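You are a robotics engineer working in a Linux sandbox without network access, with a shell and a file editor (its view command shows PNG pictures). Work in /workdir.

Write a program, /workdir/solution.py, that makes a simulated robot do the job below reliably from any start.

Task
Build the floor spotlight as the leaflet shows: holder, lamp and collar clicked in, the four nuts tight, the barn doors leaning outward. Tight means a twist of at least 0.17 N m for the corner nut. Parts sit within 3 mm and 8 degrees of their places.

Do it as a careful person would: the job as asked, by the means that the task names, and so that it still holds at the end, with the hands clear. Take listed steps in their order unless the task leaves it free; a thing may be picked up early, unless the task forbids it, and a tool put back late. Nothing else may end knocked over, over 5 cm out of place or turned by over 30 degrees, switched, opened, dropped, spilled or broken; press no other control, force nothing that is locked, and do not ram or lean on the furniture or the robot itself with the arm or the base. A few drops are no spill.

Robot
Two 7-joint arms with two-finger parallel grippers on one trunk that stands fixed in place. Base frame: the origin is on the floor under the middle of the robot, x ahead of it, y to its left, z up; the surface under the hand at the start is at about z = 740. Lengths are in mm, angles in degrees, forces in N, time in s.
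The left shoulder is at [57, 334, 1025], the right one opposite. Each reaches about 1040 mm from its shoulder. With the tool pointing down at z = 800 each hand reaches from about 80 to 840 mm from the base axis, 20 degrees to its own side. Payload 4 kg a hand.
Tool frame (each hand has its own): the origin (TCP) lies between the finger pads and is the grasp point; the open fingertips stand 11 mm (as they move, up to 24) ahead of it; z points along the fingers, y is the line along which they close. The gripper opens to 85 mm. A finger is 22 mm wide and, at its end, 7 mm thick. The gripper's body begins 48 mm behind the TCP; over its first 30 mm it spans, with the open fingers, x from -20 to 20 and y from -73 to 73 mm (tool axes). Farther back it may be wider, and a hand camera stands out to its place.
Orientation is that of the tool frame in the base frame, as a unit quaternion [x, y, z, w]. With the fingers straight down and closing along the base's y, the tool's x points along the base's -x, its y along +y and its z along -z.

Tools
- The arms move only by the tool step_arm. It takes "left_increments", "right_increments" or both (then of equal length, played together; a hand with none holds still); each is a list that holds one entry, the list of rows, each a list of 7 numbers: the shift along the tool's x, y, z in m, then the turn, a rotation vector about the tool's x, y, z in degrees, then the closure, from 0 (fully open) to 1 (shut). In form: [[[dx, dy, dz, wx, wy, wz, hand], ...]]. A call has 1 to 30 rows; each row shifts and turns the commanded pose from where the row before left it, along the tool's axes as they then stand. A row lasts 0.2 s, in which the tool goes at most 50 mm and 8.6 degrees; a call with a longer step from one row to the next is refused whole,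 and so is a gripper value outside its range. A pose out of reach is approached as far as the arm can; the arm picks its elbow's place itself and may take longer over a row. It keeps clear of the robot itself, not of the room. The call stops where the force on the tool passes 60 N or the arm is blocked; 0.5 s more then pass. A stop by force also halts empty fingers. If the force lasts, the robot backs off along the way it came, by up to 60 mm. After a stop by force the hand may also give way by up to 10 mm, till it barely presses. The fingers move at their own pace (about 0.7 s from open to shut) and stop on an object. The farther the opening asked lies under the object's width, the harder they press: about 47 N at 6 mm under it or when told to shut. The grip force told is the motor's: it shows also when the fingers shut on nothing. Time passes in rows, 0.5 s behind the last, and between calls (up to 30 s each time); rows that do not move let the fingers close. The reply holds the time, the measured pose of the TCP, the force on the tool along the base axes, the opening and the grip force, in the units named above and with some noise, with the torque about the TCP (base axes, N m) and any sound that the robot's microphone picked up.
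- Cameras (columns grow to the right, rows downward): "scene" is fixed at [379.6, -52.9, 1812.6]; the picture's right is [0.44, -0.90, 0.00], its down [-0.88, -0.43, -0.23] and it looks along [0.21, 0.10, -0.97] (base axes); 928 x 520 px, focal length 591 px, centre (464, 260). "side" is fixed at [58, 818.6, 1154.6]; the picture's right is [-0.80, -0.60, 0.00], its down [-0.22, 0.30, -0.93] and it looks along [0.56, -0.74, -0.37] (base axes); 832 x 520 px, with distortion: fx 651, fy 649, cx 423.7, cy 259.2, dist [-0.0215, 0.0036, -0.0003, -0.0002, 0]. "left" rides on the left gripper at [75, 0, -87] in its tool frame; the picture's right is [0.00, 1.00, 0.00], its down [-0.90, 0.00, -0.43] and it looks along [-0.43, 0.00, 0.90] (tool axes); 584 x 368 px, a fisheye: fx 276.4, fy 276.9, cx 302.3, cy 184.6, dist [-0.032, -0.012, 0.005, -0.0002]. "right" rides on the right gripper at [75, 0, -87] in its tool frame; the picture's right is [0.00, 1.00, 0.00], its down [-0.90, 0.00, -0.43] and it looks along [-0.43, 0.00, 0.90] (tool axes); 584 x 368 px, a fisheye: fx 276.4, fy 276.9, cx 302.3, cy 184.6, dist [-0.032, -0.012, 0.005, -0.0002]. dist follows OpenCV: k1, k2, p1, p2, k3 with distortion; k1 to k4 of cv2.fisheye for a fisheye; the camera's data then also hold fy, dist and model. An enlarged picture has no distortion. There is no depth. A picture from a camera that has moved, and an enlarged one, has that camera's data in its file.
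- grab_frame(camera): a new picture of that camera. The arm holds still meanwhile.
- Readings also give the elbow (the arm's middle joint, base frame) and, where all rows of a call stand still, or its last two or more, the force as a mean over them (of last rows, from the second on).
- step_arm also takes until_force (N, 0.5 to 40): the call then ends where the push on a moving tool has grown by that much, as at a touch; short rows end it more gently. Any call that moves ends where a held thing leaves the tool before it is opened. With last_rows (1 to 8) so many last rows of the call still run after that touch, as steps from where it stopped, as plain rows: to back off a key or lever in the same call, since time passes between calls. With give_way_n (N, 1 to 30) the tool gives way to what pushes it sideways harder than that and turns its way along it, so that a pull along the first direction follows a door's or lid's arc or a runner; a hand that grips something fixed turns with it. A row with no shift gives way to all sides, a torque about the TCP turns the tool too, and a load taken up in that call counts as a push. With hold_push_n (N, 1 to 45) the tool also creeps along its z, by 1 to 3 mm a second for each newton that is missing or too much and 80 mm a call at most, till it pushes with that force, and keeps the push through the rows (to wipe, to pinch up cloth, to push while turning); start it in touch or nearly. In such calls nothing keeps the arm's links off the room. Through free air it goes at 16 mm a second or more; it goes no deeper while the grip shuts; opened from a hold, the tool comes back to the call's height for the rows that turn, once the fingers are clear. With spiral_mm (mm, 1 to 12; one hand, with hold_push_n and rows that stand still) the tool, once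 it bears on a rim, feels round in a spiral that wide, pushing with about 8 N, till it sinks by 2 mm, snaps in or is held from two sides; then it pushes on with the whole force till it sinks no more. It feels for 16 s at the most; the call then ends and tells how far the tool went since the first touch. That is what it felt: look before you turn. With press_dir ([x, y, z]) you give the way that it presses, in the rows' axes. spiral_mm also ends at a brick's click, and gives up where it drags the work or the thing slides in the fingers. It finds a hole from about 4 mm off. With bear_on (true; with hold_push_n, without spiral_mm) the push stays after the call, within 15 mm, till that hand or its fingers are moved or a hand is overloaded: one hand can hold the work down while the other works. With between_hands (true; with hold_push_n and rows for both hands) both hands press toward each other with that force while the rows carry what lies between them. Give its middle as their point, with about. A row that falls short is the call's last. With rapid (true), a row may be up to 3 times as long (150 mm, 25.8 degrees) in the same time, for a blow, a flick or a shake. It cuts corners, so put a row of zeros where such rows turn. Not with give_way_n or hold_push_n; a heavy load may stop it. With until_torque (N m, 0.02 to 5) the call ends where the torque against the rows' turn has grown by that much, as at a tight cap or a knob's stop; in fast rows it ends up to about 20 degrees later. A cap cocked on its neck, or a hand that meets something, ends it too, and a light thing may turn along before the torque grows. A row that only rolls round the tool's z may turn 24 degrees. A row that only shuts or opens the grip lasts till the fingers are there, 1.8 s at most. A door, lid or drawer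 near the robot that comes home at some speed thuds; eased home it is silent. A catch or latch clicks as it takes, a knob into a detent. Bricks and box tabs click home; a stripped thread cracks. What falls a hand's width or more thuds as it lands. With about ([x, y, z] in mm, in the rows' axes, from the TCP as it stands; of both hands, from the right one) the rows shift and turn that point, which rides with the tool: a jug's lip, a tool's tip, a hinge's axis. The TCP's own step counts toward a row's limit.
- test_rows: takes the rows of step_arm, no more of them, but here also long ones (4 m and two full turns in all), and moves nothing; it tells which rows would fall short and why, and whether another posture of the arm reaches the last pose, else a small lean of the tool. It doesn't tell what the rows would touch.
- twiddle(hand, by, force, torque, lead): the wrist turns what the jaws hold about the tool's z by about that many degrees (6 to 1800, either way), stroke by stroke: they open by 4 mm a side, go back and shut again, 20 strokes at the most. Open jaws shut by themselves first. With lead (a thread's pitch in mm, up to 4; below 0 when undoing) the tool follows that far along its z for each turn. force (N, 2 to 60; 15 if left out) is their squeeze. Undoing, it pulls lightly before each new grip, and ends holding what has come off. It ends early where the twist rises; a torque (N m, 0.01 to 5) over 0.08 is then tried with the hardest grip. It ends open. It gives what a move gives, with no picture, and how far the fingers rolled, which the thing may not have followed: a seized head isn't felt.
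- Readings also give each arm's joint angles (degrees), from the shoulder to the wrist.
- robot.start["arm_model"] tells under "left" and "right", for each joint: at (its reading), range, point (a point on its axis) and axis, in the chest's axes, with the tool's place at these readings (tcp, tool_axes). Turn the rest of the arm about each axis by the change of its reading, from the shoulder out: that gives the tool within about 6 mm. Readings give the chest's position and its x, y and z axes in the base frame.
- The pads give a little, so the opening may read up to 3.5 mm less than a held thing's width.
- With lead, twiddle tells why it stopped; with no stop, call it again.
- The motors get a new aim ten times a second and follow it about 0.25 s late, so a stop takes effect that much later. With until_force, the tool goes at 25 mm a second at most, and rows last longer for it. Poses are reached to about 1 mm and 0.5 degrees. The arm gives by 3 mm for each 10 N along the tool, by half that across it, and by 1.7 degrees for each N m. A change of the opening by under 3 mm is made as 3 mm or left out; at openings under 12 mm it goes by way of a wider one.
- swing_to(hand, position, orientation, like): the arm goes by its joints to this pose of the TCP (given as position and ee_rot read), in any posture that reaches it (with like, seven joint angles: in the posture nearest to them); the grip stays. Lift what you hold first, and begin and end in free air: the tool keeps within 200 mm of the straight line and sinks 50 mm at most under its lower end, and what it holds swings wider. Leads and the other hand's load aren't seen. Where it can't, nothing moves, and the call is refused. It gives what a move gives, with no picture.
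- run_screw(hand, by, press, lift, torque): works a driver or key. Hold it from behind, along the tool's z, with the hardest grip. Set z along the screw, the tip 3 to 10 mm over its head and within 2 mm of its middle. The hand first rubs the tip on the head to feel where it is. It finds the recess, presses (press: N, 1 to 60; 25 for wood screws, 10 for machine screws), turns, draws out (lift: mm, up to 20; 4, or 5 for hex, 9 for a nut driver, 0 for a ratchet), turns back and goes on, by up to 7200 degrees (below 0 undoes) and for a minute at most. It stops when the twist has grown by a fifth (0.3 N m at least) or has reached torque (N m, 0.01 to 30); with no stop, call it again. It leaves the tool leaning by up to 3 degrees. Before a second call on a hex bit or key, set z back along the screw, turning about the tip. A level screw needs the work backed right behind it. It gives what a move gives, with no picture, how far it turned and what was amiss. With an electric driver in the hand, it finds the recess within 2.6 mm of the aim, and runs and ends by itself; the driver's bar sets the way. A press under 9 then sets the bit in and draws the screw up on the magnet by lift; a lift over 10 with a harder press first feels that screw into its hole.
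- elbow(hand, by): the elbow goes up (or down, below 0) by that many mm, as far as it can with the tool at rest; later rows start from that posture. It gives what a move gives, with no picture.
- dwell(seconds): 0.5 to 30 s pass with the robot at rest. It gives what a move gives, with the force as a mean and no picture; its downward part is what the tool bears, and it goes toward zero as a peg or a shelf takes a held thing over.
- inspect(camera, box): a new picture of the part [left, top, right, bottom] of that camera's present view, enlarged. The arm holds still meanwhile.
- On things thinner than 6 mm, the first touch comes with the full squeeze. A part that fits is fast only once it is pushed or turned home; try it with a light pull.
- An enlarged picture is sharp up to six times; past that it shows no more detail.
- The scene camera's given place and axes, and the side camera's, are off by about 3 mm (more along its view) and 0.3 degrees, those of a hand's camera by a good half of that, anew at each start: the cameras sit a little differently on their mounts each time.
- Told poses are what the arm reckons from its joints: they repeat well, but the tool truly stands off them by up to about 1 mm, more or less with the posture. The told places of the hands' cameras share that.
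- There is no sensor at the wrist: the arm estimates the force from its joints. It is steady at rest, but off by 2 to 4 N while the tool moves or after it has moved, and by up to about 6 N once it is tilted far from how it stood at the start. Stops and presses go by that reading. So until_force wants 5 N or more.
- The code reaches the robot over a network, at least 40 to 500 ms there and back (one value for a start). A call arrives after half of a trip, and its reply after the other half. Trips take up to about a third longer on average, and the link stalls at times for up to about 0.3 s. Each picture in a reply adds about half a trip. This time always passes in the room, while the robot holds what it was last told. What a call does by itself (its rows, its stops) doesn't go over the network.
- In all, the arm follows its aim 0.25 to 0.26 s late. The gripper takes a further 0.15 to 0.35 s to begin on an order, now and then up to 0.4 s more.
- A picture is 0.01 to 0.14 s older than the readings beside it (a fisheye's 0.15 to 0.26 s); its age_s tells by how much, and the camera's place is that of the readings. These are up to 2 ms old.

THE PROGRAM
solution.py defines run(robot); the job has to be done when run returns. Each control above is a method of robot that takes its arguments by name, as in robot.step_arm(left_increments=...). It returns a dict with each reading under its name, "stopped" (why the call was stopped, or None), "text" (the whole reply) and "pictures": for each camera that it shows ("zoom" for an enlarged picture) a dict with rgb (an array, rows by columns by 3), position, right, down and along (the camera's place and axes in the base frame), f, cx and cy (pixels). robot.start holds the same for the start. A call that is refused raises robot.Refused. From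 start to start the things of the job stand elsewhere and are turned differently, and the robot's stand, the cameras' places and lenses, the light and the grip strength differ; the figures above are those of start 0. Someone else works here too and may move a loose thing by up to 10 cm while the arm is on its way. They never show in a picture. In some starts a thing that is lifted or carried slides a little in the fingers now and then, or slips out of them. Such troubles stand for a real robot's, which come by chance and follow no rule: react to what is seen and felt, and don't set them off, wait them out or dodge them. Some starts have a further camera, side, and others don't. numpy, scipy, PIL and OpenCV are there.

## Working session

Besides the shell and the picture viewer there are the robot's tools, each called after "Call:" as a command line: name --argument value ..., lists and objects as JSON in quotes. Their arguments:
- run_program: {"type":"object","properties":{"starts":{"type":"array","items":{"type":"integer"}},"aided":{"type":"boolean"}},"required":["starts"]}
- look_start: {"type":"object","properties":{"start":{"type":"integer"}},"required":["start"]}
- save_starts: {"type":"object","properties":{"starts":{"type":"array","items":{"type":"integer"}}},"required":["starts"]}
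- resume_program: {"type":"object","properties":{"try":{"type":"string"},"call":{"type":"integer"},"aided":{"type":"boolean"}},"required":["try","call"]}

Start 0 reads:
time: 0.0
left_position: [478.1, 259.3, 1057.0]
left_ee_rot: [-0.003, 1.0, -0.001, 0.0]
left_ft_force: [0.0, 0.0, 0.0]
left_torque: [0.0, 0.0, 0.0]
left_grip_width: 85.2
left_finger_force: 0.0
left_joint angles: [-35.3, 36.8, -81.0, 83.9, 36.2, 89.4, 135.9]
left_elbow: [255.1, 482.1, 1365.1]
right_position: [431.4, -157.6, 1068.7]
right_ee_rot: [0.0, 1.0, 0.001, 0.0]
right_ft_force: [0.0, 0.0, 0.0]
right_torque: [0.0, 0.0, 0.0]
right_grip_width: 85.2
right_finger_force: 0.0
right_joint angles: [-7.0, 18.7, -44.1, 85.3, 13.0, 81.2, 142.4]
right_elbow: [189.0, -352.9, 1425.0]
chest position: [0.1, 0.1, 1024.8]
chest axes: [[1.0, 0.0002, 0.0], [-0.0002, 1.0, 0.0], [0.0, 0.0, 1.0]]
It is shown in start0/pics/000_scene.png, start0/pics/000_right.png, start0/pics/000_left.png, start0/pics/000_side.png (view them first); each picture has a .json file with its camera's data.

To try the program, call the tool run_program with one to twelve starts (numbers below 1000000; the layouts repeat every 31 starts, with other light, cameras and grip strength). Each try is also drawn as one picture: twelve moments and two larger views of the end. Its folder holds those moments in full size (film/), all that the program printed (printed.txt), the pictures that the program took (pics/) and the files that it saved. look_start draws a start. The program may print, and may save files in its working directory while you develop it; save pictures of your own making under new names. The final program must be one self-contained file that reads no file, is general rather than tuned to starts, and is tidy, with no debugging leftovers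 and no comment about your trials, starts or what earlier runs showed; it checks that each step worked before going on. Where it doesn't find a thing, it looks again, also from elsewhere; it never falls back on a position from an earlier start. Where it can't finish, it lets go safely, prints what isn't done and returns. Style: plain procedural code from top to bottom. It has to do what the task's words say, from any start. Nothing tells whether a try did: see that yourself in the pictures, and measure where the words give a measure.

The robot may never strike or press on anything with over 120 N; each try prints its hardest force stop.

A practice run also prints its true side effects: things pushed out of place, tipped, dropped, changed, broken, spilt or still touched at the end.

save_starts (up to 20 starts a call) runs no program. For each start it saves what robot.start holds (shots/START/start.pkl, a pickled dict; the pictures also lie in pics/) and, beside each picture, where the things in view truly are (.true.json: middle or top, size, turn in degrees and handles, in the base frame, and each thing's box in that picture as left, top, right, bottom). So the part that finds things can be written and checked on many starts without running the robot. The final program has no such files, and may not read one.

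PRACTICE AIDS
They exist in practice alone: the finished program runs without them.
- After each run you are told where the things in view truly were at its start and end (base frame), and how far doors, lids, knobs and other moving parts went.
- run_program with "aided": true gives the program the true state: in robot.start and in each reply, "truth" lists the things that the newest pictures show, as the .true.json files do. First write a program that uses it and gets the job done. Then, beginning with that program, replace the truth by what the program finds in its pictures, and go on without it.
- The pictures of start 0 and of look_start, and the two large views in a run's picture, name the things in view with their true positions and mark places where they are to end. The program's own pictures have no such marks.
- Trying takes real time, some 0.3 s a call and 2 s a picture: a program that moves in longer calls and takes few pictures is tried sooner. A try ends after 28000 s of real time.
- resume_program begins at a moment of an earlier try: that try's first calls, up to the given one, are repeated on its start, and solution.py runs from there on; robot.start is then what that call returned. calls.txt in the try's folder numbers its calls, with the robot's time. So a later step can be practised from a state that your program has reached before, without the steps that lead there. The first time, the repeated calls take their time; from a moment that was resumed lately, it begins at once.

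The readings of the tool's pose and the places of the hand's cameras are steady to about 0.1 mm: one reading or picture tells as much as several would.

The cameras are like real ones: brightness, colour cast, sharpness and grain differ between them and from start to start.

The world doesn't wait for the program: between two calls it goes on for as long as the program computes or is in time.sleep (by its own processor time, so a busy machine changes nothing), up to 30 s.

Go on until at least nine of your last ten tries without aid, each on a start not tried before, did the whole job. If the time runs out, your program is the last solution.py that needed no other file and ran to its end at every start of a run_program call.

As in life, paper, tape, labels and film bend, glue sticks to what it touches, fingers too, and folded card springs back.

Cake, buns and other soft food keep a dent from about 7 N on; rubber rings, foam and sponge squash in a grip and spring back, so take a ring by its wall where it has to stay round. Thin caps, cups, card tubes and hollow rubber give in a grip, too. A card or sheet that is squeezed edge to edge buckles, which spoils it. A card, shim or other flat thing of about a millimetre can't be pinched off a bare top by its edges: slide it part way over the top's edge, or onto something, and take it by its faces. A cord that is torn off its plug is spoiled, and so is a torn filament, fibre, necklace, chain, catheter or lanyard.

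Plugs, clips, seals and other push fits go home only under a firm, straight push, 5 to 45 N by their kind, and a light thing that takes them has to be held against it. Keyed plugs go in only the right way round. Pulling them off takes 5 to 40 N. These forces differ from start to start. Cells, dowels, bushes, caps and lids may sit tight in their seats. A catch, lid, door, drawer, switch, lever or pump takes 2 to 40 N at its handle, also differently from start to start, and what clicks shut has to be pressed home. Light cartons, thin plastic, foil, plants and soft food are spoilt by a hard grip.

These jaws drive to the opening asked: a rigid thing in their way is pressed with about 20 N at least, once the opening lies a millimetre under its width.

```bash
cd /workdir; ls -laR . | head -50; cat start0/pics/*.json; nproc; free -g; python3 -c "import cv2, scipy, numpy; print(cv2.__version__, scipy.__version__, numpy.__version__)"; pip list 2>/dev/null
```

```text
.:
total 16
drwxr-xr-x  4 agent agent 4096 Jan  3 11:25 .
drwxr-xr-x 22 root  root  4096 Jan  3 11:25 ..
drwxr-xr-x  2 agent agent 4096 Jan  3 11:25 pics
drwxr-xr-x  3 agent agent 4096 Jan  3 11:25 start0

./pics:
total 8
drwxr-xr-x 2 agent agent 4096 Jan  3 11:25 .
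drwxr-xr-x 4 agent agent 4096 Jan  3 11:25 ..

./start0:
total 12
drwxr-xr-x 3 agent agent 4096 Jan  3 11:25 .
drwxr-xr-x 4 agent agent 4096 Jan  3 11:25 ..
drwxr-xr-x 2 agent agent 4096 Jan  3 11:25 pics

./start0/pics:
total 2032
drwxr-xr-x 2 agent agent   4096 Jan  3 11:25 .
drwxr-xr-x 3 agent agent   4096 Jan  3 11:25 ..
-rw-r--r-- 1 agent agent    269 Jan  1  1970 000_left.json
-rw-r--r-- 1 agent agent 328299 Jan  1  1970 000_left.png
-rw-r--r-- 1 agent agent    265 Jan  1  1970 000_right.json
-rw-r--r-- 1 agent agent 309370 Jan  1  1970 000_right.png
-rw-r--r-- 1 agent agent    193 Jan  1  1970 000_scene.json
-rw-r--r-- 1 agent agent 771265 Jan  1  1970 000_scene.png
-rw-r--r-- 1 agent agent    276 Jan  1  1970 000_side.json
-rw-r--r-- 1 agent agent 638228 Jan  1  1970 000_side.png
{"position": [404.3, 258.8, 1143.7], "right": [-0.0035, 1.0, -0.0002], "down": [0.9029, 0.0032, 0.4299], "along": [0.4299, 0.0014, -0.9028], "f": 276.4, "cx": 302.3, "cy": 184.6, "fy": 276.9, "dist": [-0.032, -0.012, 0.005, -0.0002], "model": "fisheye", "age_s": 0.181}{"position": [356.5, -159.0, 1156.1], "right": [0.0014, 1.0, 0.0034], "down": [0.9028, -0.0027, 0.43], "along": [0.43, 0.0025, -0.9028], "f": 276.4, "cx": 302.3, "cy": 184.6, "fy": 276.9, "dist": [-0.032, -0.012, 0.005, -0.0002], "model": "fisheye", "age_s": 0.223}{"position": [379.6, -52.9, 1812.6], "right": [0.437, -0.8995, 0.0], "down": [-0.8752, -0.4251, -0.231], "along": [0.2078, 0.1009, -0.973], "f": 591.3, "cx": 464.0, "cy": 260.0, "age_s": 0.079}{"position": [58.0, 818.6, 1154.6], "right": [-0.8012, -0.5985, 0.0], "down": [-0.2237, 0.2994, -0.9275], "along": [0.5551, -0.7431, -0.3737], "f": 651.0, "cx": 423.7, "cy": 259.2, "fy": 649.0, "dist": [-0.0215, 0.0036, -0.0003, -0.0002, 0], "model": "radial", "age_s": 0.114}2
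               total        used        free      shared  buff/cache   available
Mem:               3           0           3           0           0           3
Swap:              0           0           0
4.12.0 1.16.1 2.3.5
```

View /workdir/start0/pics/000_scene.png

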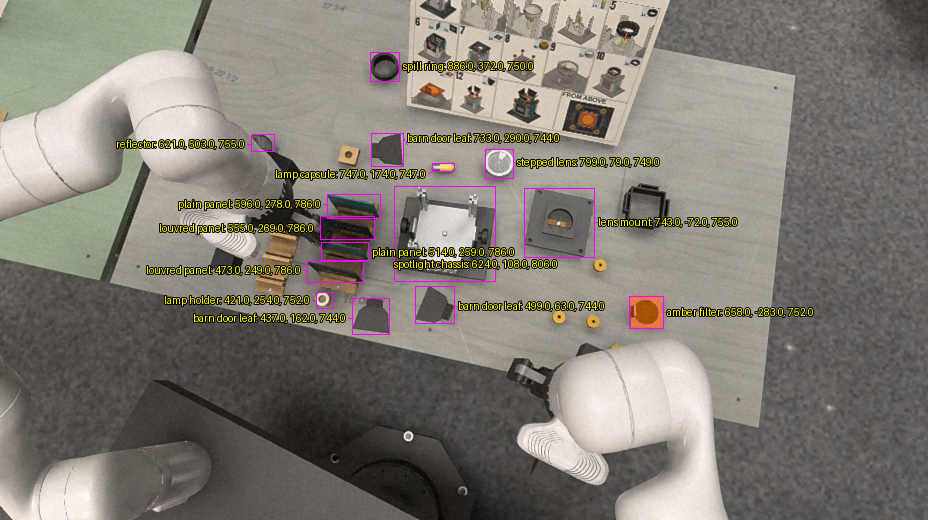

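View /workdir/start0/pics/000_right.png

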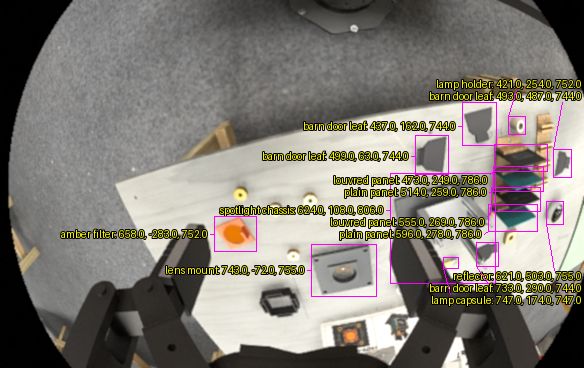

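View /workdir/start0/pics/000_left.png

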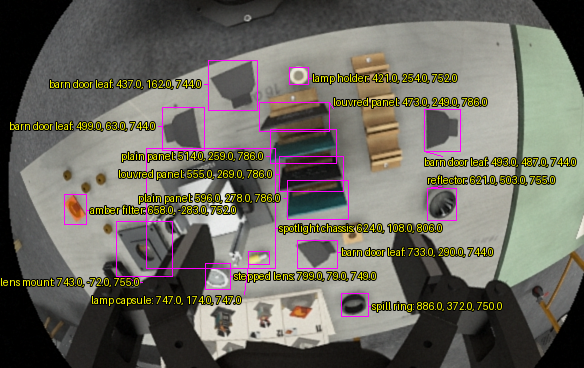

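View /workdir/start0/pics/000_side.png

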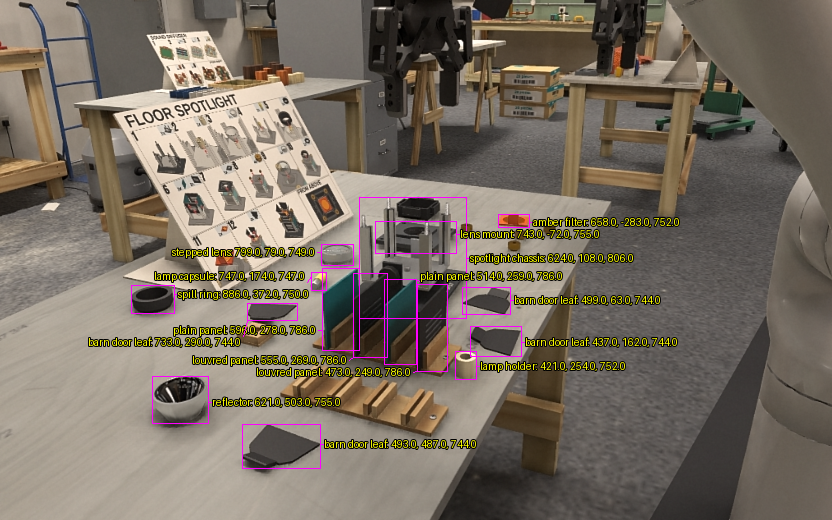

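Call:
save_starts --starts '[0,1,2,3,4,5,6,7,8,9,10,11,12,13,14,15,16,17,18,19]'

```text
shots/0: start.pkl, pics/000_scene.true.json, pics/000_right.true.json, pics/000_left.true.json, pics/000_side.true.json
shots/1: start.pkl, pics/000_scene.true.json, pics/000_right.true.json, pics/000_left.true.json, pics/000_side.true.json
shots/2: start.pkl, pics/000_scene.true.json, pics/000_right.true.json, pics/000_left.true.json, pics/000_side.true.json
shots/3: start.pkl, pics/000_scene.true.json, pics/000_right.true.json, pics/000_left.true.json, pics/000_side.true.json
shots/4: start.pkl, pics/000_scene.true.json, pics/000_right.true.json, pics/000_left.true.json, pics/000_side.true.json
shots/5: start.pkl, pics/000_scene.true.json, pics/000_right.true.json, pics/000_left.true.json, pics/000_side.true.json
shots/6: start.pkl, pics/000_scene.true.json, pics/000_right.true.json, pics/000_left.true.json, pics/000_side.true.json
shots/7: start.pkl, pics/000_scene.true.json, pics/000_right.true.json, pics/000_left.true.json, pics/000_side.true.json
shots/8: start.pkl, pics/000_scene.true.json, pics/000_right.true.json, pics/000_left.true.json, pics/000_side.true.json
shots/9: start.pkl, pics/000_scene.true.json, pics/000_right.true.json, pics/000_left.true.json, pics/000_side.true.json
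shots/10: start.pkl, pics/000_scene.true.json, pics/000_right.true.json, pics/000_left.true.json, pics/000_side.true.json
shots/11: start.pkl, pics/000_scene.true.json, pics/000_right.true.json, pics/000_left.true.json, pics/000_side.true.json
shots/12: start.pkl, pics/000_scene.true.json, pics/000_right.true.json, pics/000_left.true.json, pics/000_side.true.json
shots/13: start.pkl, pics/000_scene.true.json, pics/000_right.true.json, pics/000_left.true.json, pics/000_side.true.json
shots/14: start.pkl, pics/000_scene.true.json, pics/000_right.true.json, pics/000_left.true.json, pics/000_side.true.json
shots/15: start.pkl, pics/000_scene.true.json, pics/000_right.true.json, pics/000_left.true.json, pics/000_side.true.json
shots/16: start.pkl, pics/000_scene.true.json, pics/000_right.true.json, pics/000_left.true.json, pics/000_side.true.json
shots/17: start.pkl, pics/000_scene.true.json, pics/000_right.true.json, pics/000_left.true.json, pics/000_side.true.json
shots/18: start.pkl, pics/000_scene.true.json, pics/000_right.true.json, pics/000_left.true.json, pics/000_side.true.json
shots/19: start.pkl, pics/000_scene.true.json, pics/000_right.true.json, pics/000_left.true.json, pics/000_side.true.json
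```

```bash
cd /workdir; ls -R shots | head -40; cat shots/0/pics/*scene*.true.json
```

```text
shots:
0
1
10
11
12
13
14
15
16
17
18
19
2
3
4
5
6
7
8
9

shots/0:
pics
start.pkl

shots/0/pics:
000_left.json
000_left.png
000_left.true.json
000_right.json
000_right.png
000_right.true.json
000_scene.json
000_scene.png
000_scene.true.json
000_side.json
000_side.png
000_side.true.json

{"time_s": 0.0, "things": [{"name": "spotlight chassis", "centre": [624.0, 108.0, 806.0], "size": [170.0, 140.0, 132.0], "yaw": -72.0, "tilt": 0, "foot_top_z": [740.0, 872.0], "box": [394, 186, 495, 281]}, {"name": "reflector", "centre": [621.0, 503.0, 755.0], "size": [56.0, 56.0, 30.0], "yaw": 59.0, "tilt": 0, "foot_top_z": [740.0, 770.0], "box": [251, 134, 274, 151]}, {"name": "spill ring", "centre": [886.0, 372.0, 750.0], "size": [56.0, 56.0, 20.0], "yaw": 56.0, "tilt": 0, "foot_top_z": [740.0, 760.0], "box": [370, 52, 399, 81]}, {"name": "louvred panel", "centre": [473.0, 249.0, 786.0], "size": [85.0, 3.0, 79.0], "yaw": -77.0, "tilt": 0, "foot_top_z": [746.0, 825.0], "box": [307, 261, 363, 282]}, {"name": "plain panel", "centre": [514.0, 259.0, 786.0], "size": [85.0, 3.0, 79.0], "yaw": -77.0, "tilt": 0, "foot_top_z": [746.0, 825.0], "box": [321, 242, 368, 260]}, {"name": "louvred panel", "centre": [555.0, 269.0, 786.0], "size": [85.0, 3.0, 79.0], "yaw": -77.0, "tilt": 0, "foot_top_z": [746.0, 825.0], "box": [320, 216, 374, 239]}, {"name": "plain panel", "centre": [596.0, 278.0, 786.0], "size": [85.0, 3.0, 79.0], "yaw": -77.0, "tilt": 0, "foot_top_z": [746.0, 825.0], "box": [327, 194, 380, 218]}, {"name": "lens mount", "centre": [743.0, -72.0, 755.0], "size": [112.0, 112.0, 14.0], "yaw": -77.0, "tilt": 0, "foot_top_z": [748.0, 762.0], "box": [524, 188, 594, 257]}, {"name": "stepped lens",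 "centre": [799.0, 79.0, 749.0], "size": [54.0, 54.0, 19.0], "yaw": 167.0, "tilt": 0, "foot_top_z": [740.0, 759.0], "box": [485, 149, 513, 178]}, {"name": "amber filter", "centre": [658.0, -283.0, 752.0], "size": [58.0, 58.0, 24.0], "yaw": -155.0, "tilt": 0, "foot_top_z": [740.0, 764.0], "box": [629, 296, 663, 328]}, {"name": "barn door leaf", "centre": [437.0, 162.0, 744.0], "size": [68.0, 20.0, 56.0], "yaw": -72.0, "tilt": 114, "foot_top_z": [724.0, 765.0], "box": [352, 298, 389, 334]}, {"name": "barn door leaf", "centre": [733.0, 290.0, 744.0], "size": [68.0, 20.0, 56.0], "yaw": 31.0, "tilt": 114, "foot_top_z": [724.0, 765.0], "box": [371, 133, 403, 166]}, {"name": "barn door leaf", "centre": [499.0, 63.0, 744.0], "size": [68.0, 20.0, 56.0], "yaw": -175.0, "tilt": 114, "foot_top_z": [724.0, 765.0], "box": [415, 286, 454, 323]}, {"name": "barn door leaf", "centre": [493.0, 487.0, 744.0], "size": [68.0, 20.0, 56.0], "yaw": 9.0, "tilt": 114, "foot_top_z": [724.0, 765.0]}, {"name": "lamp holder", "centre": [421.0, 254.0, 752.0], "size": [24.0, 24.0, 24.0], "yaw": -21.0, "tilt": 0, "foot_top_z": [740.0, 764.0], "box": [316, 292, 332, 308]}, {"name": "lamp capsule", "centre": [747.0, 174.0, 747.0], "size": [15.0, 15.0, 43.0], "yaw": 23.0, "tilt": 90, "foot_top_z": [739.0, 756.0], "box": [432, 163, 454, 171]}]}
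```

```bash
cd /workdir; python3 -c "
import pickle
s=pickle.load(open('shots/0/start.pkl','rb'))
for k,v in s.items():
    if k=='pictures':
        for c,p in v.items(): print(c,{a:(b if a!='rgb' else b.shape) for a,b in p.items()})
    else: print(k,repr(v))
"
python3 -c "
import json,glob
for i in range(20):
    d={}
    for f in glob.glob(f'shots/{i}/pics/*.true.json'):
        for t in json.load(open(f))['things']:
            d[(t['name'],tuple(t['centre']))]=t
    print('== start',i, sorted(glob.glob(f'shots/{i}/pics/*.png')).__len__())
    for k in sorted(d):
        t=d[k]; print('  ',t['name'],t['centre'],t['size'],t['yaw'],t['tilt'],t['foot_top_z'], {a:b for a,b in t.items() if a not in ('name','centre','size','yaw','tilt','foot_top_z','box')})
" | head -130
```

```text
stopped None
text 'time: 0.0\nleft_position: [478.1, 259.3, 1057.0]\nleft_ee_rot: [-0.003, 1.0, -0.001, 0.0]\nleft_ft_force: [0.0, 0.0, 0.0]\nleft_torque: [0.0, 0.0, 0.0]\nleft_grip_width: 85.2\nleft_finger_force: 0.0\nleft_joint angles: [-35.3, 36.8, -81.0, 83.9, 36.2, 89.4, 135.9]\nleft_elbow: [255.1, 482.1, 1365.1]\nright_position: [431.4, -157.6, 1068.7]\nright_ee_rot: [0.0, 1.0, 0.001, 0.0]\nright_ft_force: [0.0, 0.0, 0.0]\nright_torque: [0.0, 0.0, 0.0]\nright_grip_width: 85.2\nright_finger_force: 0.0\nright_joint angles: [-7.0, 18.7, -44.1, 85.3, 13.0, 81.2, 142.4]\nright_elbow: [189.0, -352.9, 1425.0]\nchest position: [0.1, 0.1, 1024.8]\nchest axes: [[1.0, 0.0002, 0.0], [-0.0002, 1.0, 0.0], [0.0, 0.0, 1.0]]'
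time 0.0
left_position [478.1, 259.3, 1057.0]
left_ee_rot [-0.003, 1.0, -0.001, 0.0]
left_ft_force [0.0, 0.0, 0.0]
left_torque [0.0, 0.0, 0.0]
left_grip_width 85.2
left_finger_force 0.0
left_joint angles [-35.3, 36.8, -81.0, 83.9, 36.2, 89.4, 135.9]
left_elbow [255.1, 482.1, 1365.1]
right_position [431.4, -157.6, 1068.7]
right_ee_rot [0.0, 1.0, 0.001, 0.0]
right_ft_force [0.0, 0.0, 0.0]
right_torque [0.0, 0.0, 0.0]
right_grip_width 85.2
right_finger_force 0.0
right_joint angles [-7.0, 18.7, -44.1, 85.3, 13.0, 81.2, 142.4]
right_elbow [189.0, -352.9, 1425.0]
chest position [0.1, 0.1, 1024.8]
chest axes [[1.0, 0.0002, 0.0], [-0.0002, 1.0, 0.0], [0.0, 0.0, 1.0]]
scene {'position': array([ 379.6,  -52.9, 1812.6]), 'right': array([ 0.437 , -0.8995,  0.    ]), 'down': array([-0.8752, -0.4251, -0.231 ]), 'along': array([ 0.2078,  0.1009, -0.973 ]), 'f': 591.3, 'cx': 464.0, 'cy': 260.0, 'age_s': 0.079, 'rgb': (520, 928, 3)}
right {'position': array([ 356.5, -159. , 1156.1]), 'right': array([0.0014, 1.    , 0.0034]), 'down': array([ 0.9028, -0.0027,  0.43  ]), 'along': array([ 0.43  ,  0.0025, -0.9028]), 'f': 276.4, 'cx': 302.3, 'cy': 184.6, 'fy': 276.9, 'dist': array([-0.032 , -0.012 ,  0.005 , -0.0002]), 'model': 'fisheye', 'age_s': 0.223, 'rgb': (368, 584, 3)}
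left {'position': array([ 404.3,  258.8, 1143.7]), 'right': array([-3.5e-03,  1.0e+00, -2.0e-04]), 'down': array([0.9029, 0.0032, 0.4299]), 'along': array([ 0.4299,  0.0014, -0.9028]), 'f': 276.4, 'cx': 302.3, 'cy': 184.6, 'fy': 276.9, 'dist': array([-0.032 , -0.012 ,  0.005 , -0.0002]), 'model': 'fisheye', 'age_s': 0.181, 'rgb': (368, 584, 3)}
side {'position': array([  58. ,  818.6, 1154.6]), 'right': array([-0.8012, -0.5985,  0.    ]), 'down': array([-0.2237,  0.2994, -0.9275]), 'along': array([ 0.5551, -0.7431, -0.3737]), 'f': 651.0, 'cx': 423.7, 'cy': 259.2, 'fy': 649.0, 'dist': array([-0.0215,  0.0036, -0.0003, -0.0002,  0.    ]), 'model': 'radial', 'age_s': 0.114, 'rgb': (520, 832, 3)}
arm_model {'left': {'at': [-35.31, 36.8, -80.98, 83.95, 36.18, 89.44, 135.91], 'range': [[-175.0, 175.0], [-126.0, 126.0], [-175.0, 175.0], [2.0, 145.0], [-175.0, 175.0], [-117.0, 117.0], [-175.0, 175.0]], 'point': [[60.0, 330.0, -128.4], [56.9, 334.4, 0.0], [156.0, 412.4, 168.5], [255.3, 481.6, 340.7], [402.1, 333.5, 342.6], [478.4, 259.9, 341.6], [478.2, 259.5, 174.2]], 'axis': [[0.0, 0.0, -1.0], [-0.5781, 0.816, 0.0], [0.4888, 0.3463, 0.8007], [0.5546, 0.5851, -0.5916], [0.7212, -0.6927, -0.009], [0.6927, 0.7212, -0.0017], [-0.0005, -0.0018, -1.0]], 'slides': [False, False, False, False, False, False, False], 'tcp': [478.1, 259.3, 32.1], 'tool_axes': [[-1.0, -0.0042, 0.0006], [-0.0042, 1.0, -0.0018], [-0.0005, -0.0018, -1.0]]}, 'right': {'at': [-6.97, 18.75, -44.06, 85.29, 12.97, 81.2, 142.42], 'range': [[-175.0, 175.0], [-126.0, 126.0], [-175.0, 175.0], [2.0, 145.0], [-175.0, 175.0], [-117.0, 117.0], [-175.0, 175.0]], 'point': [[60.0, -330.0, -128.4], [59.3, -335.3, 0.0], [125.7, -349.9, 199.2], [189.2, -353.0, 399.9], [348.9, -222.4, 369.5], [431.8, -158.4, 353.4], [431.6, -158.0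, 185.9]], 'axis': [[0.0, 0.0, 1.0], [0.1214, 0.9926, 0.0], [-0.319, 0.039, -0.9469], [-0.5665, 0.7932, 0.2235], [-0.7835, -0.6025, 0.1524], [-0.6094, 0.7929, 0.0018], [0.0006, -0.0018, 1.0]], 'slides': [False, False, False, False, False, False, False], 'tcp': [431.5, -157.7, 43.9], 'tool_axes': [[-1.0, 0.0007, 0.0006], [0.0007, 1.0, 0.0018], [-0.0006, 0.0018, -1.0]]}}
== start 0 4
   amber filter [658.0, -283.0, 752.0] [58.0, 58.0, 24.0] -155.0 0 [740.0, 764.0] {}
   barn door leaf [437.0, 162.0, 744.0] [68.0, 20.0, 56.0] -72.0 114 [724.0, 765.0] {}
   barn door leaf [493.0, 487.0, 744.0] [68.0, 20.0, 56.0] 9.0 114 [724.0, 765.0] {}
   barn door leaf [499.0, 63.0, 744.0] [68.0, 20.0, 56.0] -175.0 114 [724.0, 765.0] {}
   barn door leaf [733.0, 290.0, 744.0] [68.0, 20.0, 56.0] 31.0 114 [724.0, 765.0] {}
   lamp capsule [747.0, 174.0, 747.0] [15.0, 15.0, 43.0] 23.0 90 [739.0, 756.0] {}
   lamp holder [421.0, 254.0, 752.0] [24.0, 24.0, 24.0] -21.0 0 [740.0, 764.0] {}
   lens mount [743.0, -72.0, 755.0] [112.0, 112.0, 14.0] -77.0 0 [748.0, 762.0] {}
   louvred panel [473.0, 249.0, 786.0] [85.0, 3.0, 79.0] -77.0 0 [746.0, 825.0] {}
   louvred panel [555.0, 269.0, 786.0] [85.0, 3.0, 79.0] -77.0 0 [746.0, 825.0] {}
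   plain panel [514.0, 259.0, 786.0] [85.0, 3.0, 79.0] -77.0 0 [746.0, 825.0] {}
   plain panel [596.0, 278.0, 786.0] [85.0, 3.0, 79.0] -77.0 0 [746.0, 825.0] {}
   reflector [621.0, 503.0, 755.0] [56.0, 56.0, 30.0] 59.0 0 [740.0, 770.0] {}
   spill ring [886.0, 372.0, 750.0] [56.0, 56.0, 20.0] 56.0 0 [740.0, 760.0] {}
   spotlight chassis [624.0, 108.0, 806.0] [170.0, 140.0, 132.0] -72.0 0 [740.0, 872.0] {}
   stepped lens [799.0, 79.0, 749.0] [54.0, 54.0, 19.0] 167.0 0 [740.0, 759.0] {}
== start 1 4
   amber filter [512.0, -380.0, 752.0] [58.0, 58.0, 24.0] 143.0 0 [740.0, 764.0] {}
   barn door leaf [551.0, 340.0, 744.0] [68.0, 20.0, 56.0] -140.0 114 [724.0, 765.0] {}
   barn door leaf [727.0, 44.0, 742.0] [68.0, 20.0, 56.0] 27.0 73 [724.0, 759.0] {}
   barn door leaf [753.0, 380.0, 744.0] [68.0, 20.0, 56.0] 49.0 114 [724.0, 765.0] {}
   barn door leaf [842.0, 239.0, 744.0] [68.0, 20.0, 56.0] 171.0 114 [724.0, 765.0] {}
   lamp capsule [532.0, 182.0, 747.0] [15.0, 15.0, 43.0] -75.0 90 [737.0, 758.0] {}
   lamp holder [677.0, -64.0, 752.0] [24.0, 24.0, 24.0] 13.0 0 [740.0, 764.0] {}
   lens mount [637.0, -296.0, 755.0] [112.0, 112.0, 14.0] -104.0 0 [748.0, 762.0] {}
   louvred panel [527.0, 113.0, 786.0] [85.0, 3.0, 79.0] -103.0 0 [746.0, 825.0] {}
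   louvred panel [609.0, 93.0, 786.0] [85.0, 3.0, 79.0] -103.0 0 [746.0, 825.0] {}
   plain panel [568.0, 103.0, 786.0] [85.0, 3.0, 79.0] -103.0 0 [746.0, 825.0] {}
   plain panel [650.0, 84.0, 786.0] [85.0, 3.0, 79.0] -103.0 0 [746.0, 825.0] {}
   reflector [709.0, 243.0, 755.0] [56.0, 56.0, 30.0] 104.0 0 [740.0, 770.0] {}
   spill ring [868.0, 90.0, 750.0] [56.0, 56.0, 20.0] 41.0 0 [740.0, 760.0] {}
   spotlight chassis [539.0, -51.0, 806.0] [170.0, 140.0, 132.0] -112.0 0 [740.0, 872.0] {}
   stepped lens [673.0, -421.0, 749.0] [54.0, 54.0, 19.0] -148.0 0 [740.0, 759.0] {}
== start 2 4
   amber filter [419.0, -217.0, 752.0] [58.0, 58.0, 24.0] 166.0 0 [740.0, 764.0] {}
   barn door leaf [536.0, 480.0, 742.0] [68.0, 20.0, 56.0] -72.0 73 [724.0, 759.0] {}
   barn door leaf [581.0, 558.0, 744.0] [68.0, 20.0, 56.0] 166.0 114 [724.0, 765.0] {}
   barn door leaf [649.0, 443.0, 747.0] [68.0, 20.0, 56.0] 43.0 109 [724.0, 770.0] {}
   barn door leaf [754.0, 246.0, 744.0] [68.0, 20.0, 56.0] 57.0 114 [724.0, 765.0] {}
   lamp capsule [683.0, 583.0, 747.0] [15.0, 15.0, 43.0] 84.0 90 [739.0, 756.0] {}
   lamp holder [648.0, 370.0, 752.0] [24.0, 24.0, 24.0] 0.0 0 [740.0, 764.0] {}
   lens mount [608.0, -119.0, 755.0] [112.0, 112.0, 14.0] -115.0 0 [748.0, 762.0] {}
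   louvred panel [499.0, 295.0, 786.0] [85.0, 3.0, 79.0] -97.0 0 [746.0, 825.0] {}
   louvred panel [582.0, 284.0, 786.0] [85.0, 3.0, 79.0] -97.0 0 [746.0, 825.0] {}
   plain panel [541.0, 290.0, 786.0] [85.0, 3.0, 79.0] -97.0 0 [746.0, 825.0] {}
   plain panel [624.0, 279.0, 786.0] [85.0, 3.0, 79.0] -97.0 0 [746.0, 825.0] {}
   reflector [739.0, 401.0, 755.0] [56.0, 56.0, 30.0] 107.0 0 [740.0, 770.0] {}
   spill ring [817.0, 491.0, 750.0] [56.0, 56.0, 20.0] -177.0 0 [740.0, 760.0] {}
   spotlight chassis [626.0, 67.0, 806.0] [170.0, 140.0, 132.0] 0.0 0 [740.0, 872.0] {}
   stepped lens [428.0, 17.0, 749.0] [54.0, 54.0, 19.0] -172.0 0 [740.0, 759.0] {}
== start 3 4
   amber filter [708.0, 195.0, 752.0] [58.0, 58.0, 24.0] -13.0 0 [740.0, 764.0] {}
   barn door leaf [287.0, 570.0, 744.0] [68.0, 20.0, 56.0] -42.0 114 [724.0, 765.0] {}
   barn door leaf [328.0, 796.0, 744.0] [68.0, 20.0, 56.0] -18.0 114 [724.0, 765.0] {}
   barn door leaf [431.0, 479.0, 744.0] [68.0, 20.0, 56.0] 26.0 114 [724.0, 765.0] {}
   barn door leaf [559.0, 796.0, 744.0] [68.0, 20.0, 56.0] -30.0 114 [724.0, 765.0] {}
   lamp capsule [394.0, 660.0, 752.0] [15.0, 15.0, 43.0] -66.0 107 [737.0, 767.0] {}
   lamp holder [577.0, 892.0, 752.0] [24.0, 24.0, 24.0] 127.0 0 [740.0, 764.0] {}
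   lens mount [765.0, 341.0, 755.0] [112.0, 112.0, 14.0] 36.0 0 [748.0, 762.0] {}
   louvred panel [371.0, 544.0, 786.0] [85.0, 3.0, 79.0] -59.0 0 [746.0, 825.0] {}
   louvred panel [443.0, 587.0, 786.0] [85.0, 3.0, 79.0] -59.0 0 [746.0, 825.0] {}
   plain panel [407.0, 565.0, 786.0] [85.0, 3.0, 79.0] -59.0 0 [746.0, 825.0] {}
   plain panel [480.0, 608.0, 786.0] [85.0, 3.0, 79.0] -59.0 0 [746.0, 825.0] {}
   reflector [571.0, 571.0, 755.0] [56.0, 56.0, 30.0] 69.0 0 [740.0, 770.0] {}
   spill ring [460.0, 754.0, 750.0] [56.0, 56.0, 20.0] 172.0 0 [740.0, 760.0] {}
   spotlight chassis [520.0, 362.0, 806.0] [170.0, 140.0, 132.0] -50.0 0 [740.0, 872.0] {}
   stepped lens [684.0, 67.0, 749.0] [54.0, 54.0, 19.0] 102.0 0 [740.0, 759.0] {}
== start 4 4
   amber filter [602.0, -70.0, 752.0] [58.0, 58.0, 24.0] -166.0 0 [740.0, 764.0] {}
   barn door leaf [330.0, 613.0, 744.0] [68.0, 20.0, 56.0] -145.0 114 [724.0, 765.0] {}
   barn door leaf [359.0, 332.0, 744.0] [68.0, 20.0, 56.0] -131.0 114 [724.0, 765.0] {}
   barn door leaf [559.0, 485.0, 744.0] [68.0, 20.0, 56.0] 176.0 114 [724.0, 765.0] {}
   barn door leaf [664.0, 561.0, 744.0] [68.0, 20.0, 56.0] -3.0 114 [724.0, 765.0] {}
   lamp capsule [675.0, 298.0, 747.0] [15.0, 15.0, 43.0] -114.0 90 [739.0, 756.0] {}
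   lamp holder [350.0, 422.0, 752.0] [24.0, 24.0, 24.0] -58.0 0 [740.0, 764.0] {}
   lens mount [565.0, 43.0, 747.0] [112.0, 112.0, 14.0] -153.0 0 [740.0, 754.0] {}
   louvred panel [402.0, 390.0, 786.0] [85.0, 3.0, 79.0] -75.0 0 [746.0, 825.0] {}
   louvred panel [483.0, 411.0, 786.0] [85.0, 3.0, 79.0] -75.0 0 [746.0, 825.0] {}
   plain panel [443.0, 400.0, 786.0] [85.0, 3.0, 79.0] -75.0 0 [746.0, 825.0] {}
   plain panel [524.0, 422.0, 786.0] [85.0, 3.0, 79.0] -75.0 0 [746.0, 825.0] {}
   reflector [500.0, 590.0, 755.0] [56.0, 56.0, 30.0] -54.0 0 [740.0, 770.0] {}
   spill ring [457.0, 680.0, 750.0] [56.0, 56.0, 20.0] 133.0 0 [740.0, 760.0] {}
   spotlight chassis [537.0, 259.0, 806.0] [170.0, 140.0, 132.0] -59.0 0 [740.0, 872.0] {}
   stepped lens [593.0, -159.0, 749.0] [54.0, 54.0, 19.0] 165.0 0 [740.0, 759.0] {}
== start 5 4
   amber filter [585.0, -120.0, 752.0] [58.0, 58.0, 24.0] 180.0 0 [740.0, 764.0] {}
   barn door leaf [532.0, 235.0, 747.0] [68.0, 20.0, 56.0] 97.0 106 [729.0, 765.0] {}
   barn door leaf [599.0, 363.0, 752.0] [68.0, 20.0, 56.0] 103.0 67 [718.0, 786.0] {}
   barn door leaf [708.0, 369.0, 743.0] [68.0, 20.0, 56.0] -72.0 73 [723.0, 762.0] {}
   barn door leaf [755.0, 474.0, 744.0] [68.0, 20.0, 56.0] 1.0 114 [724.0, 765.0] {}
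   lamp capsule [633.0, 438.0, 747.0] [15.0, 15.0, 43.0] 155.0 90 [739.0, 756.0] {}
   lamp holder [884.0, 141.0, 752.0] [24.0, 24.0, 24.0] 9.0 0 [740.0, 764.0] {}
   lens mount [785.0, -265.0, 751.0] [112.0, 112.0, 14.0] 106.0 4 [740.0, 763.0] {}
   louvred panel [584.0, 202.0, 786.0] [85.0, 3.0, 79.0] -90.0 0 [746.0, 825.0] {}
   louvred panel [668.0, 201.0, 786.0] [85.0, 3.0, 79.0] -90.0 0 [746.0, 825.0] {}
   plain panel [626.0, 202.0, 786.0] [85.0, 3.0, 79.0] -90.0 0 [746.0, 825.0] {}
   plain panel [710.0, 201.0, 786.0] [85.0, 3.0, 79.0] -90.0 0 [746.0, 825.0] {}
   reflector [777.0, 330.0, 755.0] [56.0, 56.0, 30.0] -168.0 0 [740.0, 770.0] {}
   spill ring [1016.0, 340.0, 750.0] [56.0, 56.0, 20.0] -137.0 0 [740.0, 760.0] {}
   spotlight chassis [709.0, 21.0, 806.0] [170.0, 140.0, 132.0] -82.0 0 [740.0, 872.0] {}
   stepped lens [677.0, -148.0, 749.0] [54.0, 54.0, 19.0] 177.0 0 [740.0, 759.0] {}
== start 6 4
   amber filter [526.0, -89.0, 752.0] [58.0, 58.0, 24.0] -96.0 0 [740.0, 764.0] {}
   barn door leaf [447.0, 207.0, 744.0] [68.0, 20.0, 56.0] -56.0 114 [724.0, 765.0] {}
   barn door leaf [554.0, 467.0, 749.0] [68.0, 20.0, 56.0] -100.0 68 [719.0, 780.0] {}
   barn door leaf [705.0, 293.0, 744.0] [68.0, 20.0, 56.0] 91.0 114 [724.0, 765.0] {}
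   barn door leaf [777.0, 477.0, 744.0] [68.0, 20.0, 56.0] -30.0 114 [724.0, 765.0] {}
   lamp capsule [715.0, 418.0, 748.0] [15.0, 15.0, 43.0] -5.0 90 [738.0, 757.0] {}
   lamp holder [779.0, 200.0, 752.0] [24.0, 24.0, 24.0] -48.0 0 [740.0, 764.0] {}
   lens mount [714.0, -102.0, 755.0] [112.0, 112.0, 14.0] -3.0 0 [748.0, 762.0] {}
   louvred panel [519.0, 291.0, 786.0] [85.0, 3.0, 79.0] -91.0 0 [746.0, 825.0] {}
   louvred panel [603.0, 290.0, 786.0] [85.0, 3.0, 79.0] -91.0 0 [746.0, 825.0] {}
   plain panel [561.0, 291.0, 786.0] [85.0, 3.0, 79.0] -91.0 0 [746.0, 825.0] {}
   plain panel [645.0, 289.0, 786.0] [85.0, 3.0, 79.0] -91.0 0 [746.0, 825.0] {}
   reflector [841.0, 377.0, 755.0] [56.0, 56.0, 30.0] -66.0 0 [740.0, 770.0] {}
   spill ring [661.0, 520.0, 750.0] [56.0, 56.0, 20.0] 119.0 0 [740.0, 760.0] {}
   spotlight chassis [617.0, 120.0, 806.0] [170.0, 140.0, 132.0] -98.0 0 [740.0, 872.0] {}
   stepped lens [775.0, 123.0, 749.0] [54.0, 54.0, 19.0] -133.0 0 [740.0, 759.0] {}
== start 7 4
   amber filter [543.0, -370.0, 752.0] [58.0, 58.0, 24.0] 37.0 0 [740.0, 764.0] {}
   barn door leaf [410.0, 366.0, 744.0] [68.0, 20.0, 56.0] -69.0 114 [724.0, 765.0] {}
   barn door leaf [602.0, 300.0, 747.0] [68.0, 20.0, 56.0] -77.0 102 [731.0, 763.0] {}
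   barn door leaf [612.0, 400.0, 744.0] [68.0, 20.0, 56.0] -134.0 114 [724.0, 765.0] {}
   barn door leaf [726.0, 383.0, 744.0] [68.0, 20.0, 56.0] -45.0 114 [724.0, 765.0] {}
   lamp capsule [822.0, -44.0, 747.0] [15.0, 15.0, 43.0] 5.0 90 [739.0, 756.0] {}
   lamp holder [788.0, 103.0, 752.0] [24.0, 24.0, 24.0] -125.0 0 [740.0, 764.0] {}
   lens mount [775.0, -180.0, 755.0] [112.0, 112.0, 14.0] -78.0 0 [748.0, 762.0] {}
   louvred panel [492.0, 146.0, 786.0] [85.0, 3.0, 79.0] -78.0 0 [746.0, 825.0] {}
   louvred panel [575.0, 164.0, 786.0] [85.0, 3.0, 79.0] -78.0 0 [746.0, 825.0] {}Traceback (most recent call last):
  File "<string>", line 10, in <module>
    t=d[k]; print('  ',t['name'],t['centre'],t['size'],t['yaw'],t['tilt'],t['foot_top_z'], {a:b for a,b in t.items() if a not in ('name','centre','size','yaw','tilt','foot_top_z','box')})
            ~~~~~^^^^^^^^^^^^^^^^^^^^^^^^^^^^^^^^^^^^^^^^^^^^^^^^^^^^^^^^^^^^^^^^^^^^^^^^^^^^^^^^^^^^^^^^^^^^^^^^^^^^^^^^^^^^^^^^^^^^^^^^^^^^^^^^^^^^^^^^^^^^^^^^^^^^^^^^^^^^^^^^^^^^^^^^^^
BrokenPipeError: [Errno 32] Broken pipe
```

```bash
cd /workdir; mkdir -p tmp; python3 -c "
import cv2,numpy as np
for k in range(0,20,4):
    ims=[cv2.imread(f'shots/{i}/pics/000_scene.png') for i in range(k,k+4)]
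    print([i.shape for i in ims])
    ims=[cv2.resize(i,(928,520)) for i in ims]
    cv2.imwrite(f'tmp/sc{k}.png',np.vstack([np.hstack(ims[:2]),np.hstack(ims[2:])]))
"
```

```text
[(520, 928, 3), (520, 928, 3), (520, 928, 3), (520, 928, 3)]
[(520, 928, 3), (520, 928, 3), (520, 928, 3), (520, 928, 3)]
[(520, 928, 3), (520, 928, 3), (520, 928, 3), (520, 928, 3)]
[(520, 928, 3), (520, 928, 3), (520, 928, 3), (520, 928, 3)]
[(520, 928, 3), (520, 928, 3), (520, 928, 3), (520, 928, 3)]
```

View /workdir/tmp/sc0.png

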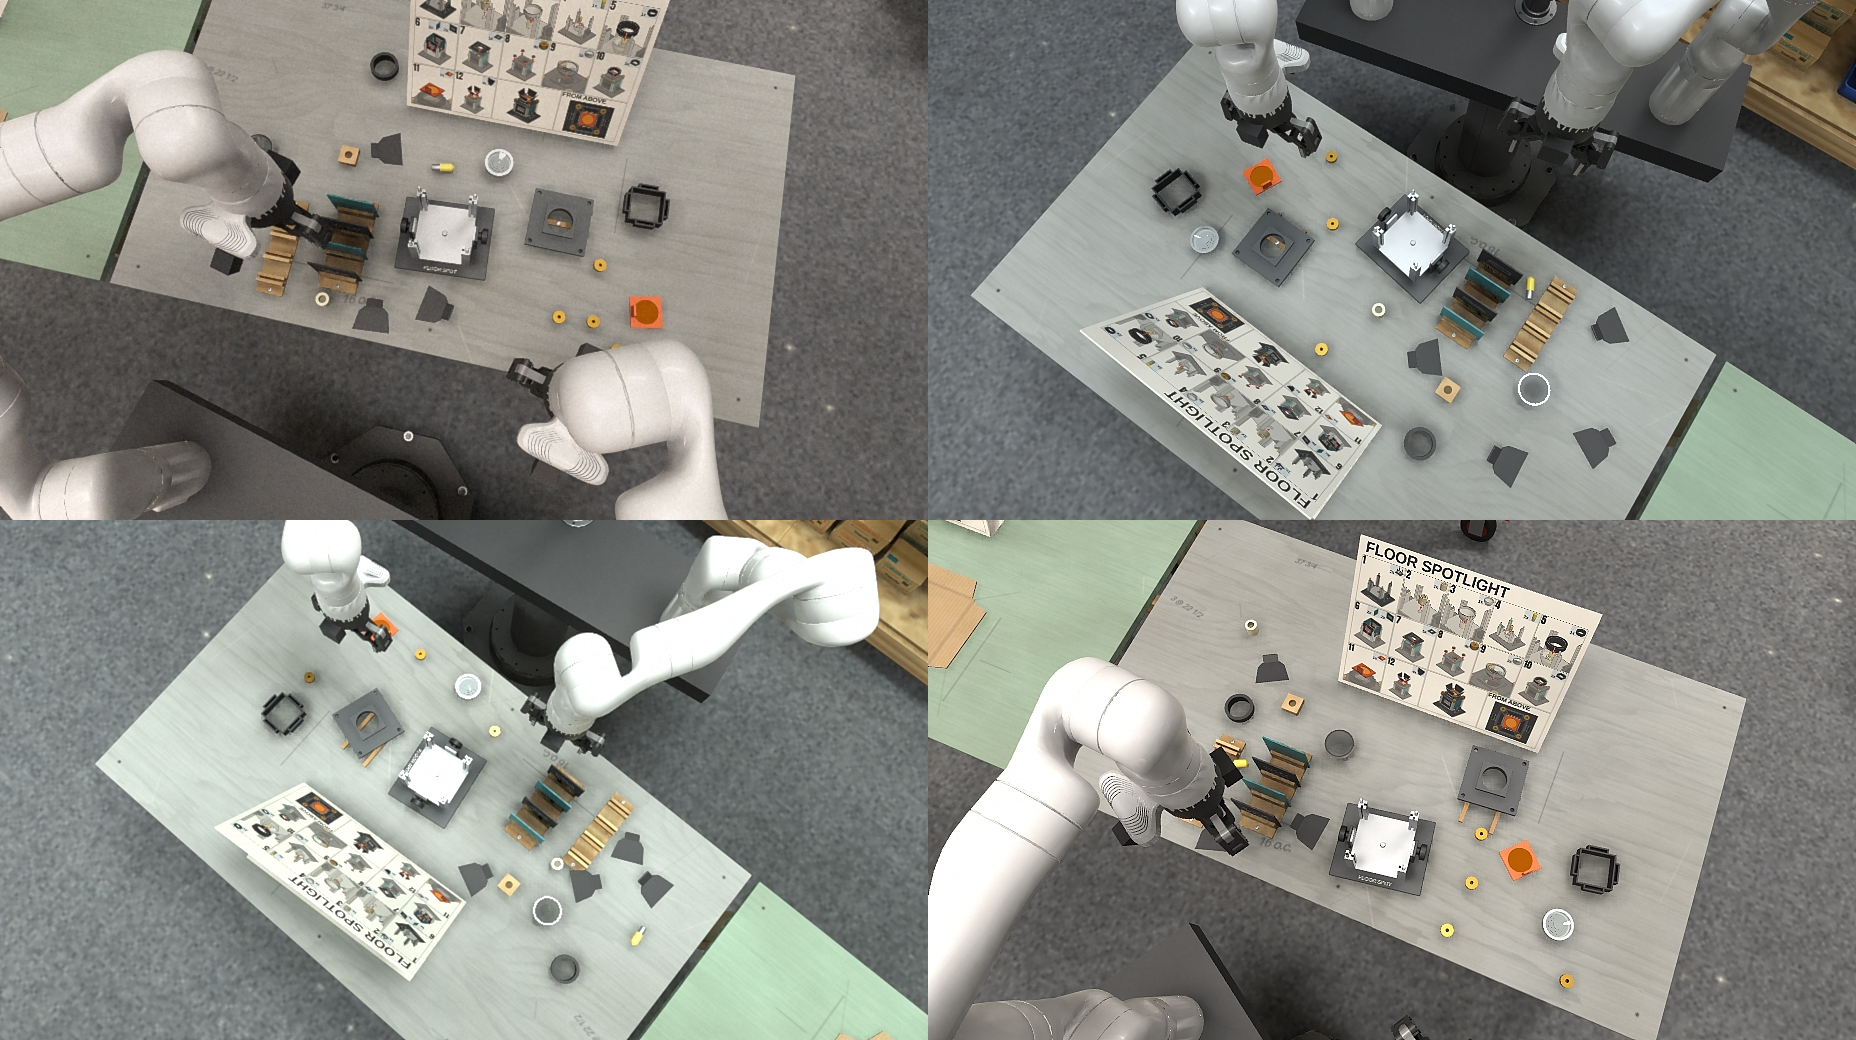

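View /workdir/tmp/sc4.png

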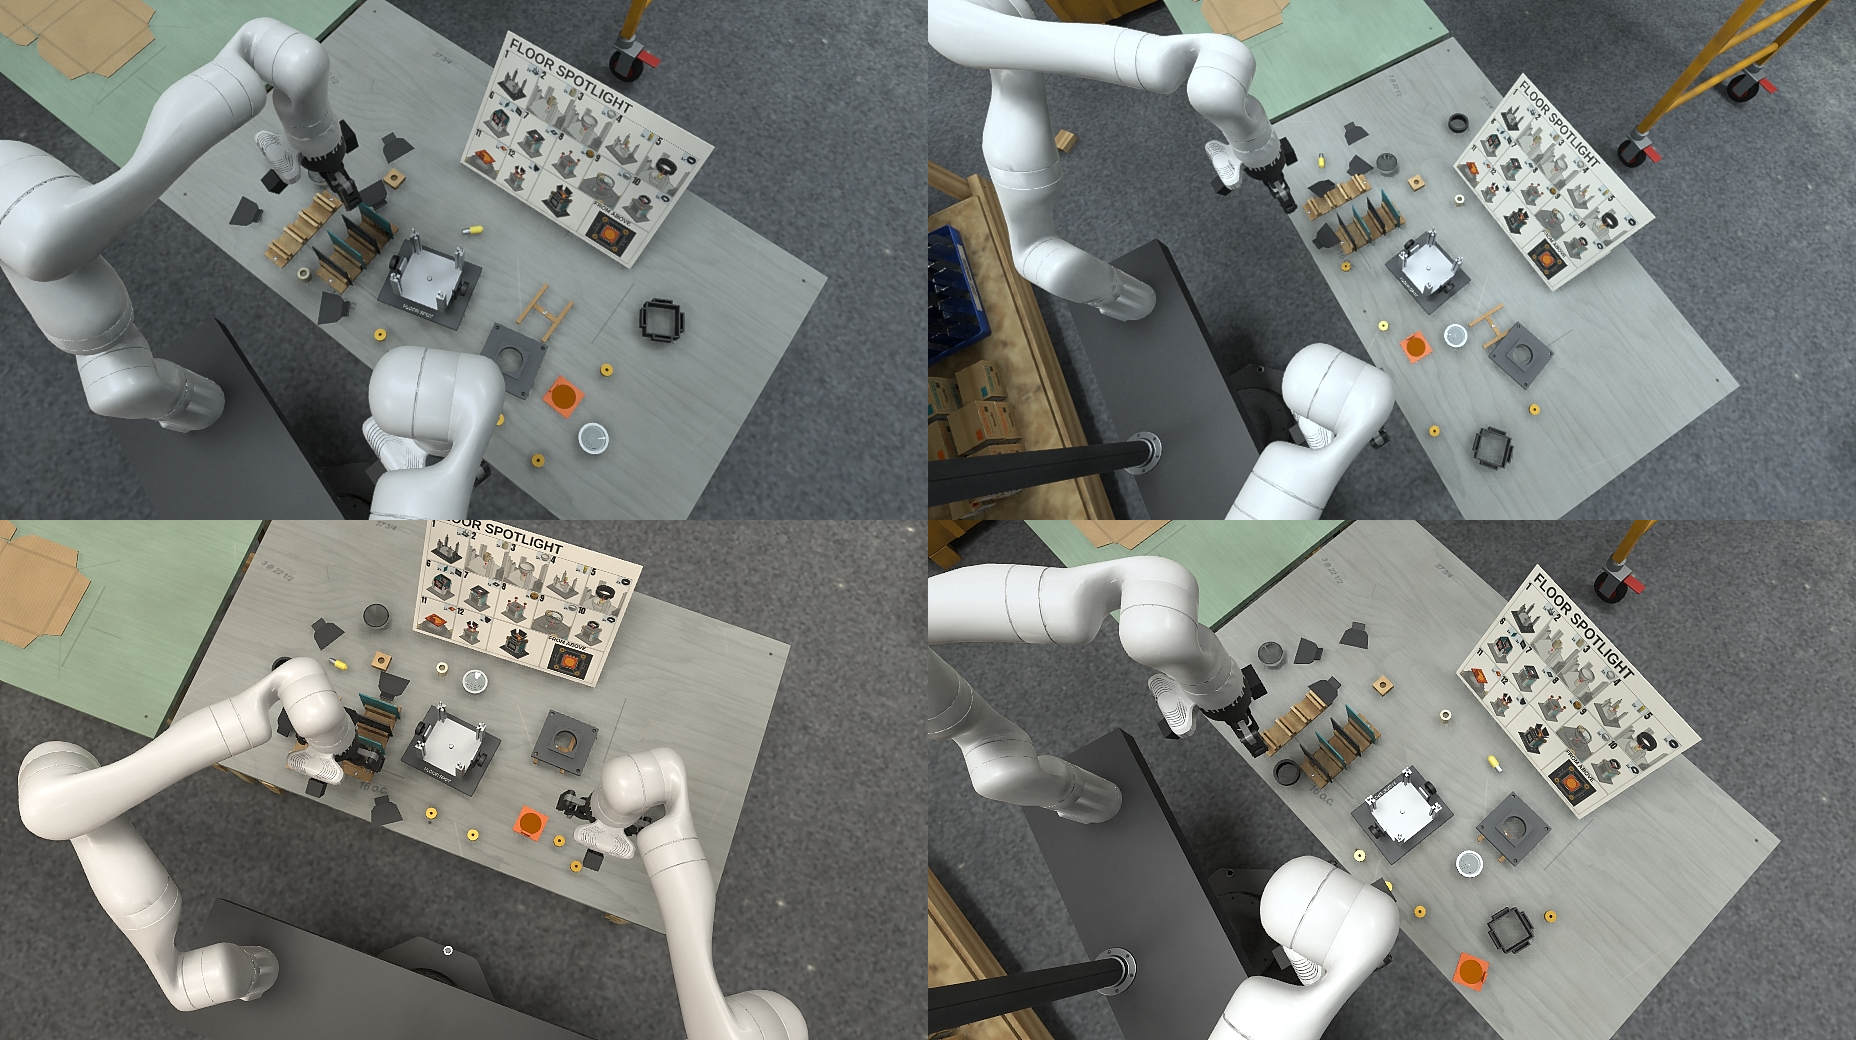

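Call:
save_starts --starts '[20,21,22,23,24,25,26,27,28,29,30]'

```text
shots/20: start.pkl, pics/000_scene.true.json, pics/000_right.true.json, pics/000_left.true.json, pics/000_side.true.json
shots/21: start.pkl, pics/000_scene.true.json, pics/000_right.true.json, pics/000_left.true.json, pics/000_side.true.json
shots/22: start.pkl, pics/000_scene.true.json, pics/000_right.true.json, pics/000_left.true.json, pics/000_side.true.json
shots/23: start.pkl, pics/000_scene.true.json, pics/000_right.true.json, pics/000_left.true.json, pics/000_side.true.json
shots/24: start.pkl, pics/000_scene.true.json, pics/000_right.true.json, pics/000_left.true.json, pics/000_side.true.json
shots/25: start.pkl, pics/000_scene.true.json, pics/000_right.true.json, pics/000_left.true.json, pics/000_side.true.json
shots/26: start.pkl, pics/000_scene.true.json, pics/000_right.true.json, pics/000_left.true.json, pics/000_side.true.json
shots/27: start.pkl, pics/000_scene.true.json, pics/000_right.true.json, pics/000_left.true.json, pics/000_side.true.json
shots/28: start.pkl, pics/000_scene.true.json, pics/000_right.true.json, pics/000_left.true.json, pics/000_side.true.json
shots/29: start.pkl, pics/000_scene.true.json, pics/000_right.true.json, pics/000_left.true.json, pics/000_side.true.json
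shots/30: start.pkl, pics/000_scene.true.json, pics/000_right.true.json, pics/000_left.true.json, pics/000_side.true.json
```

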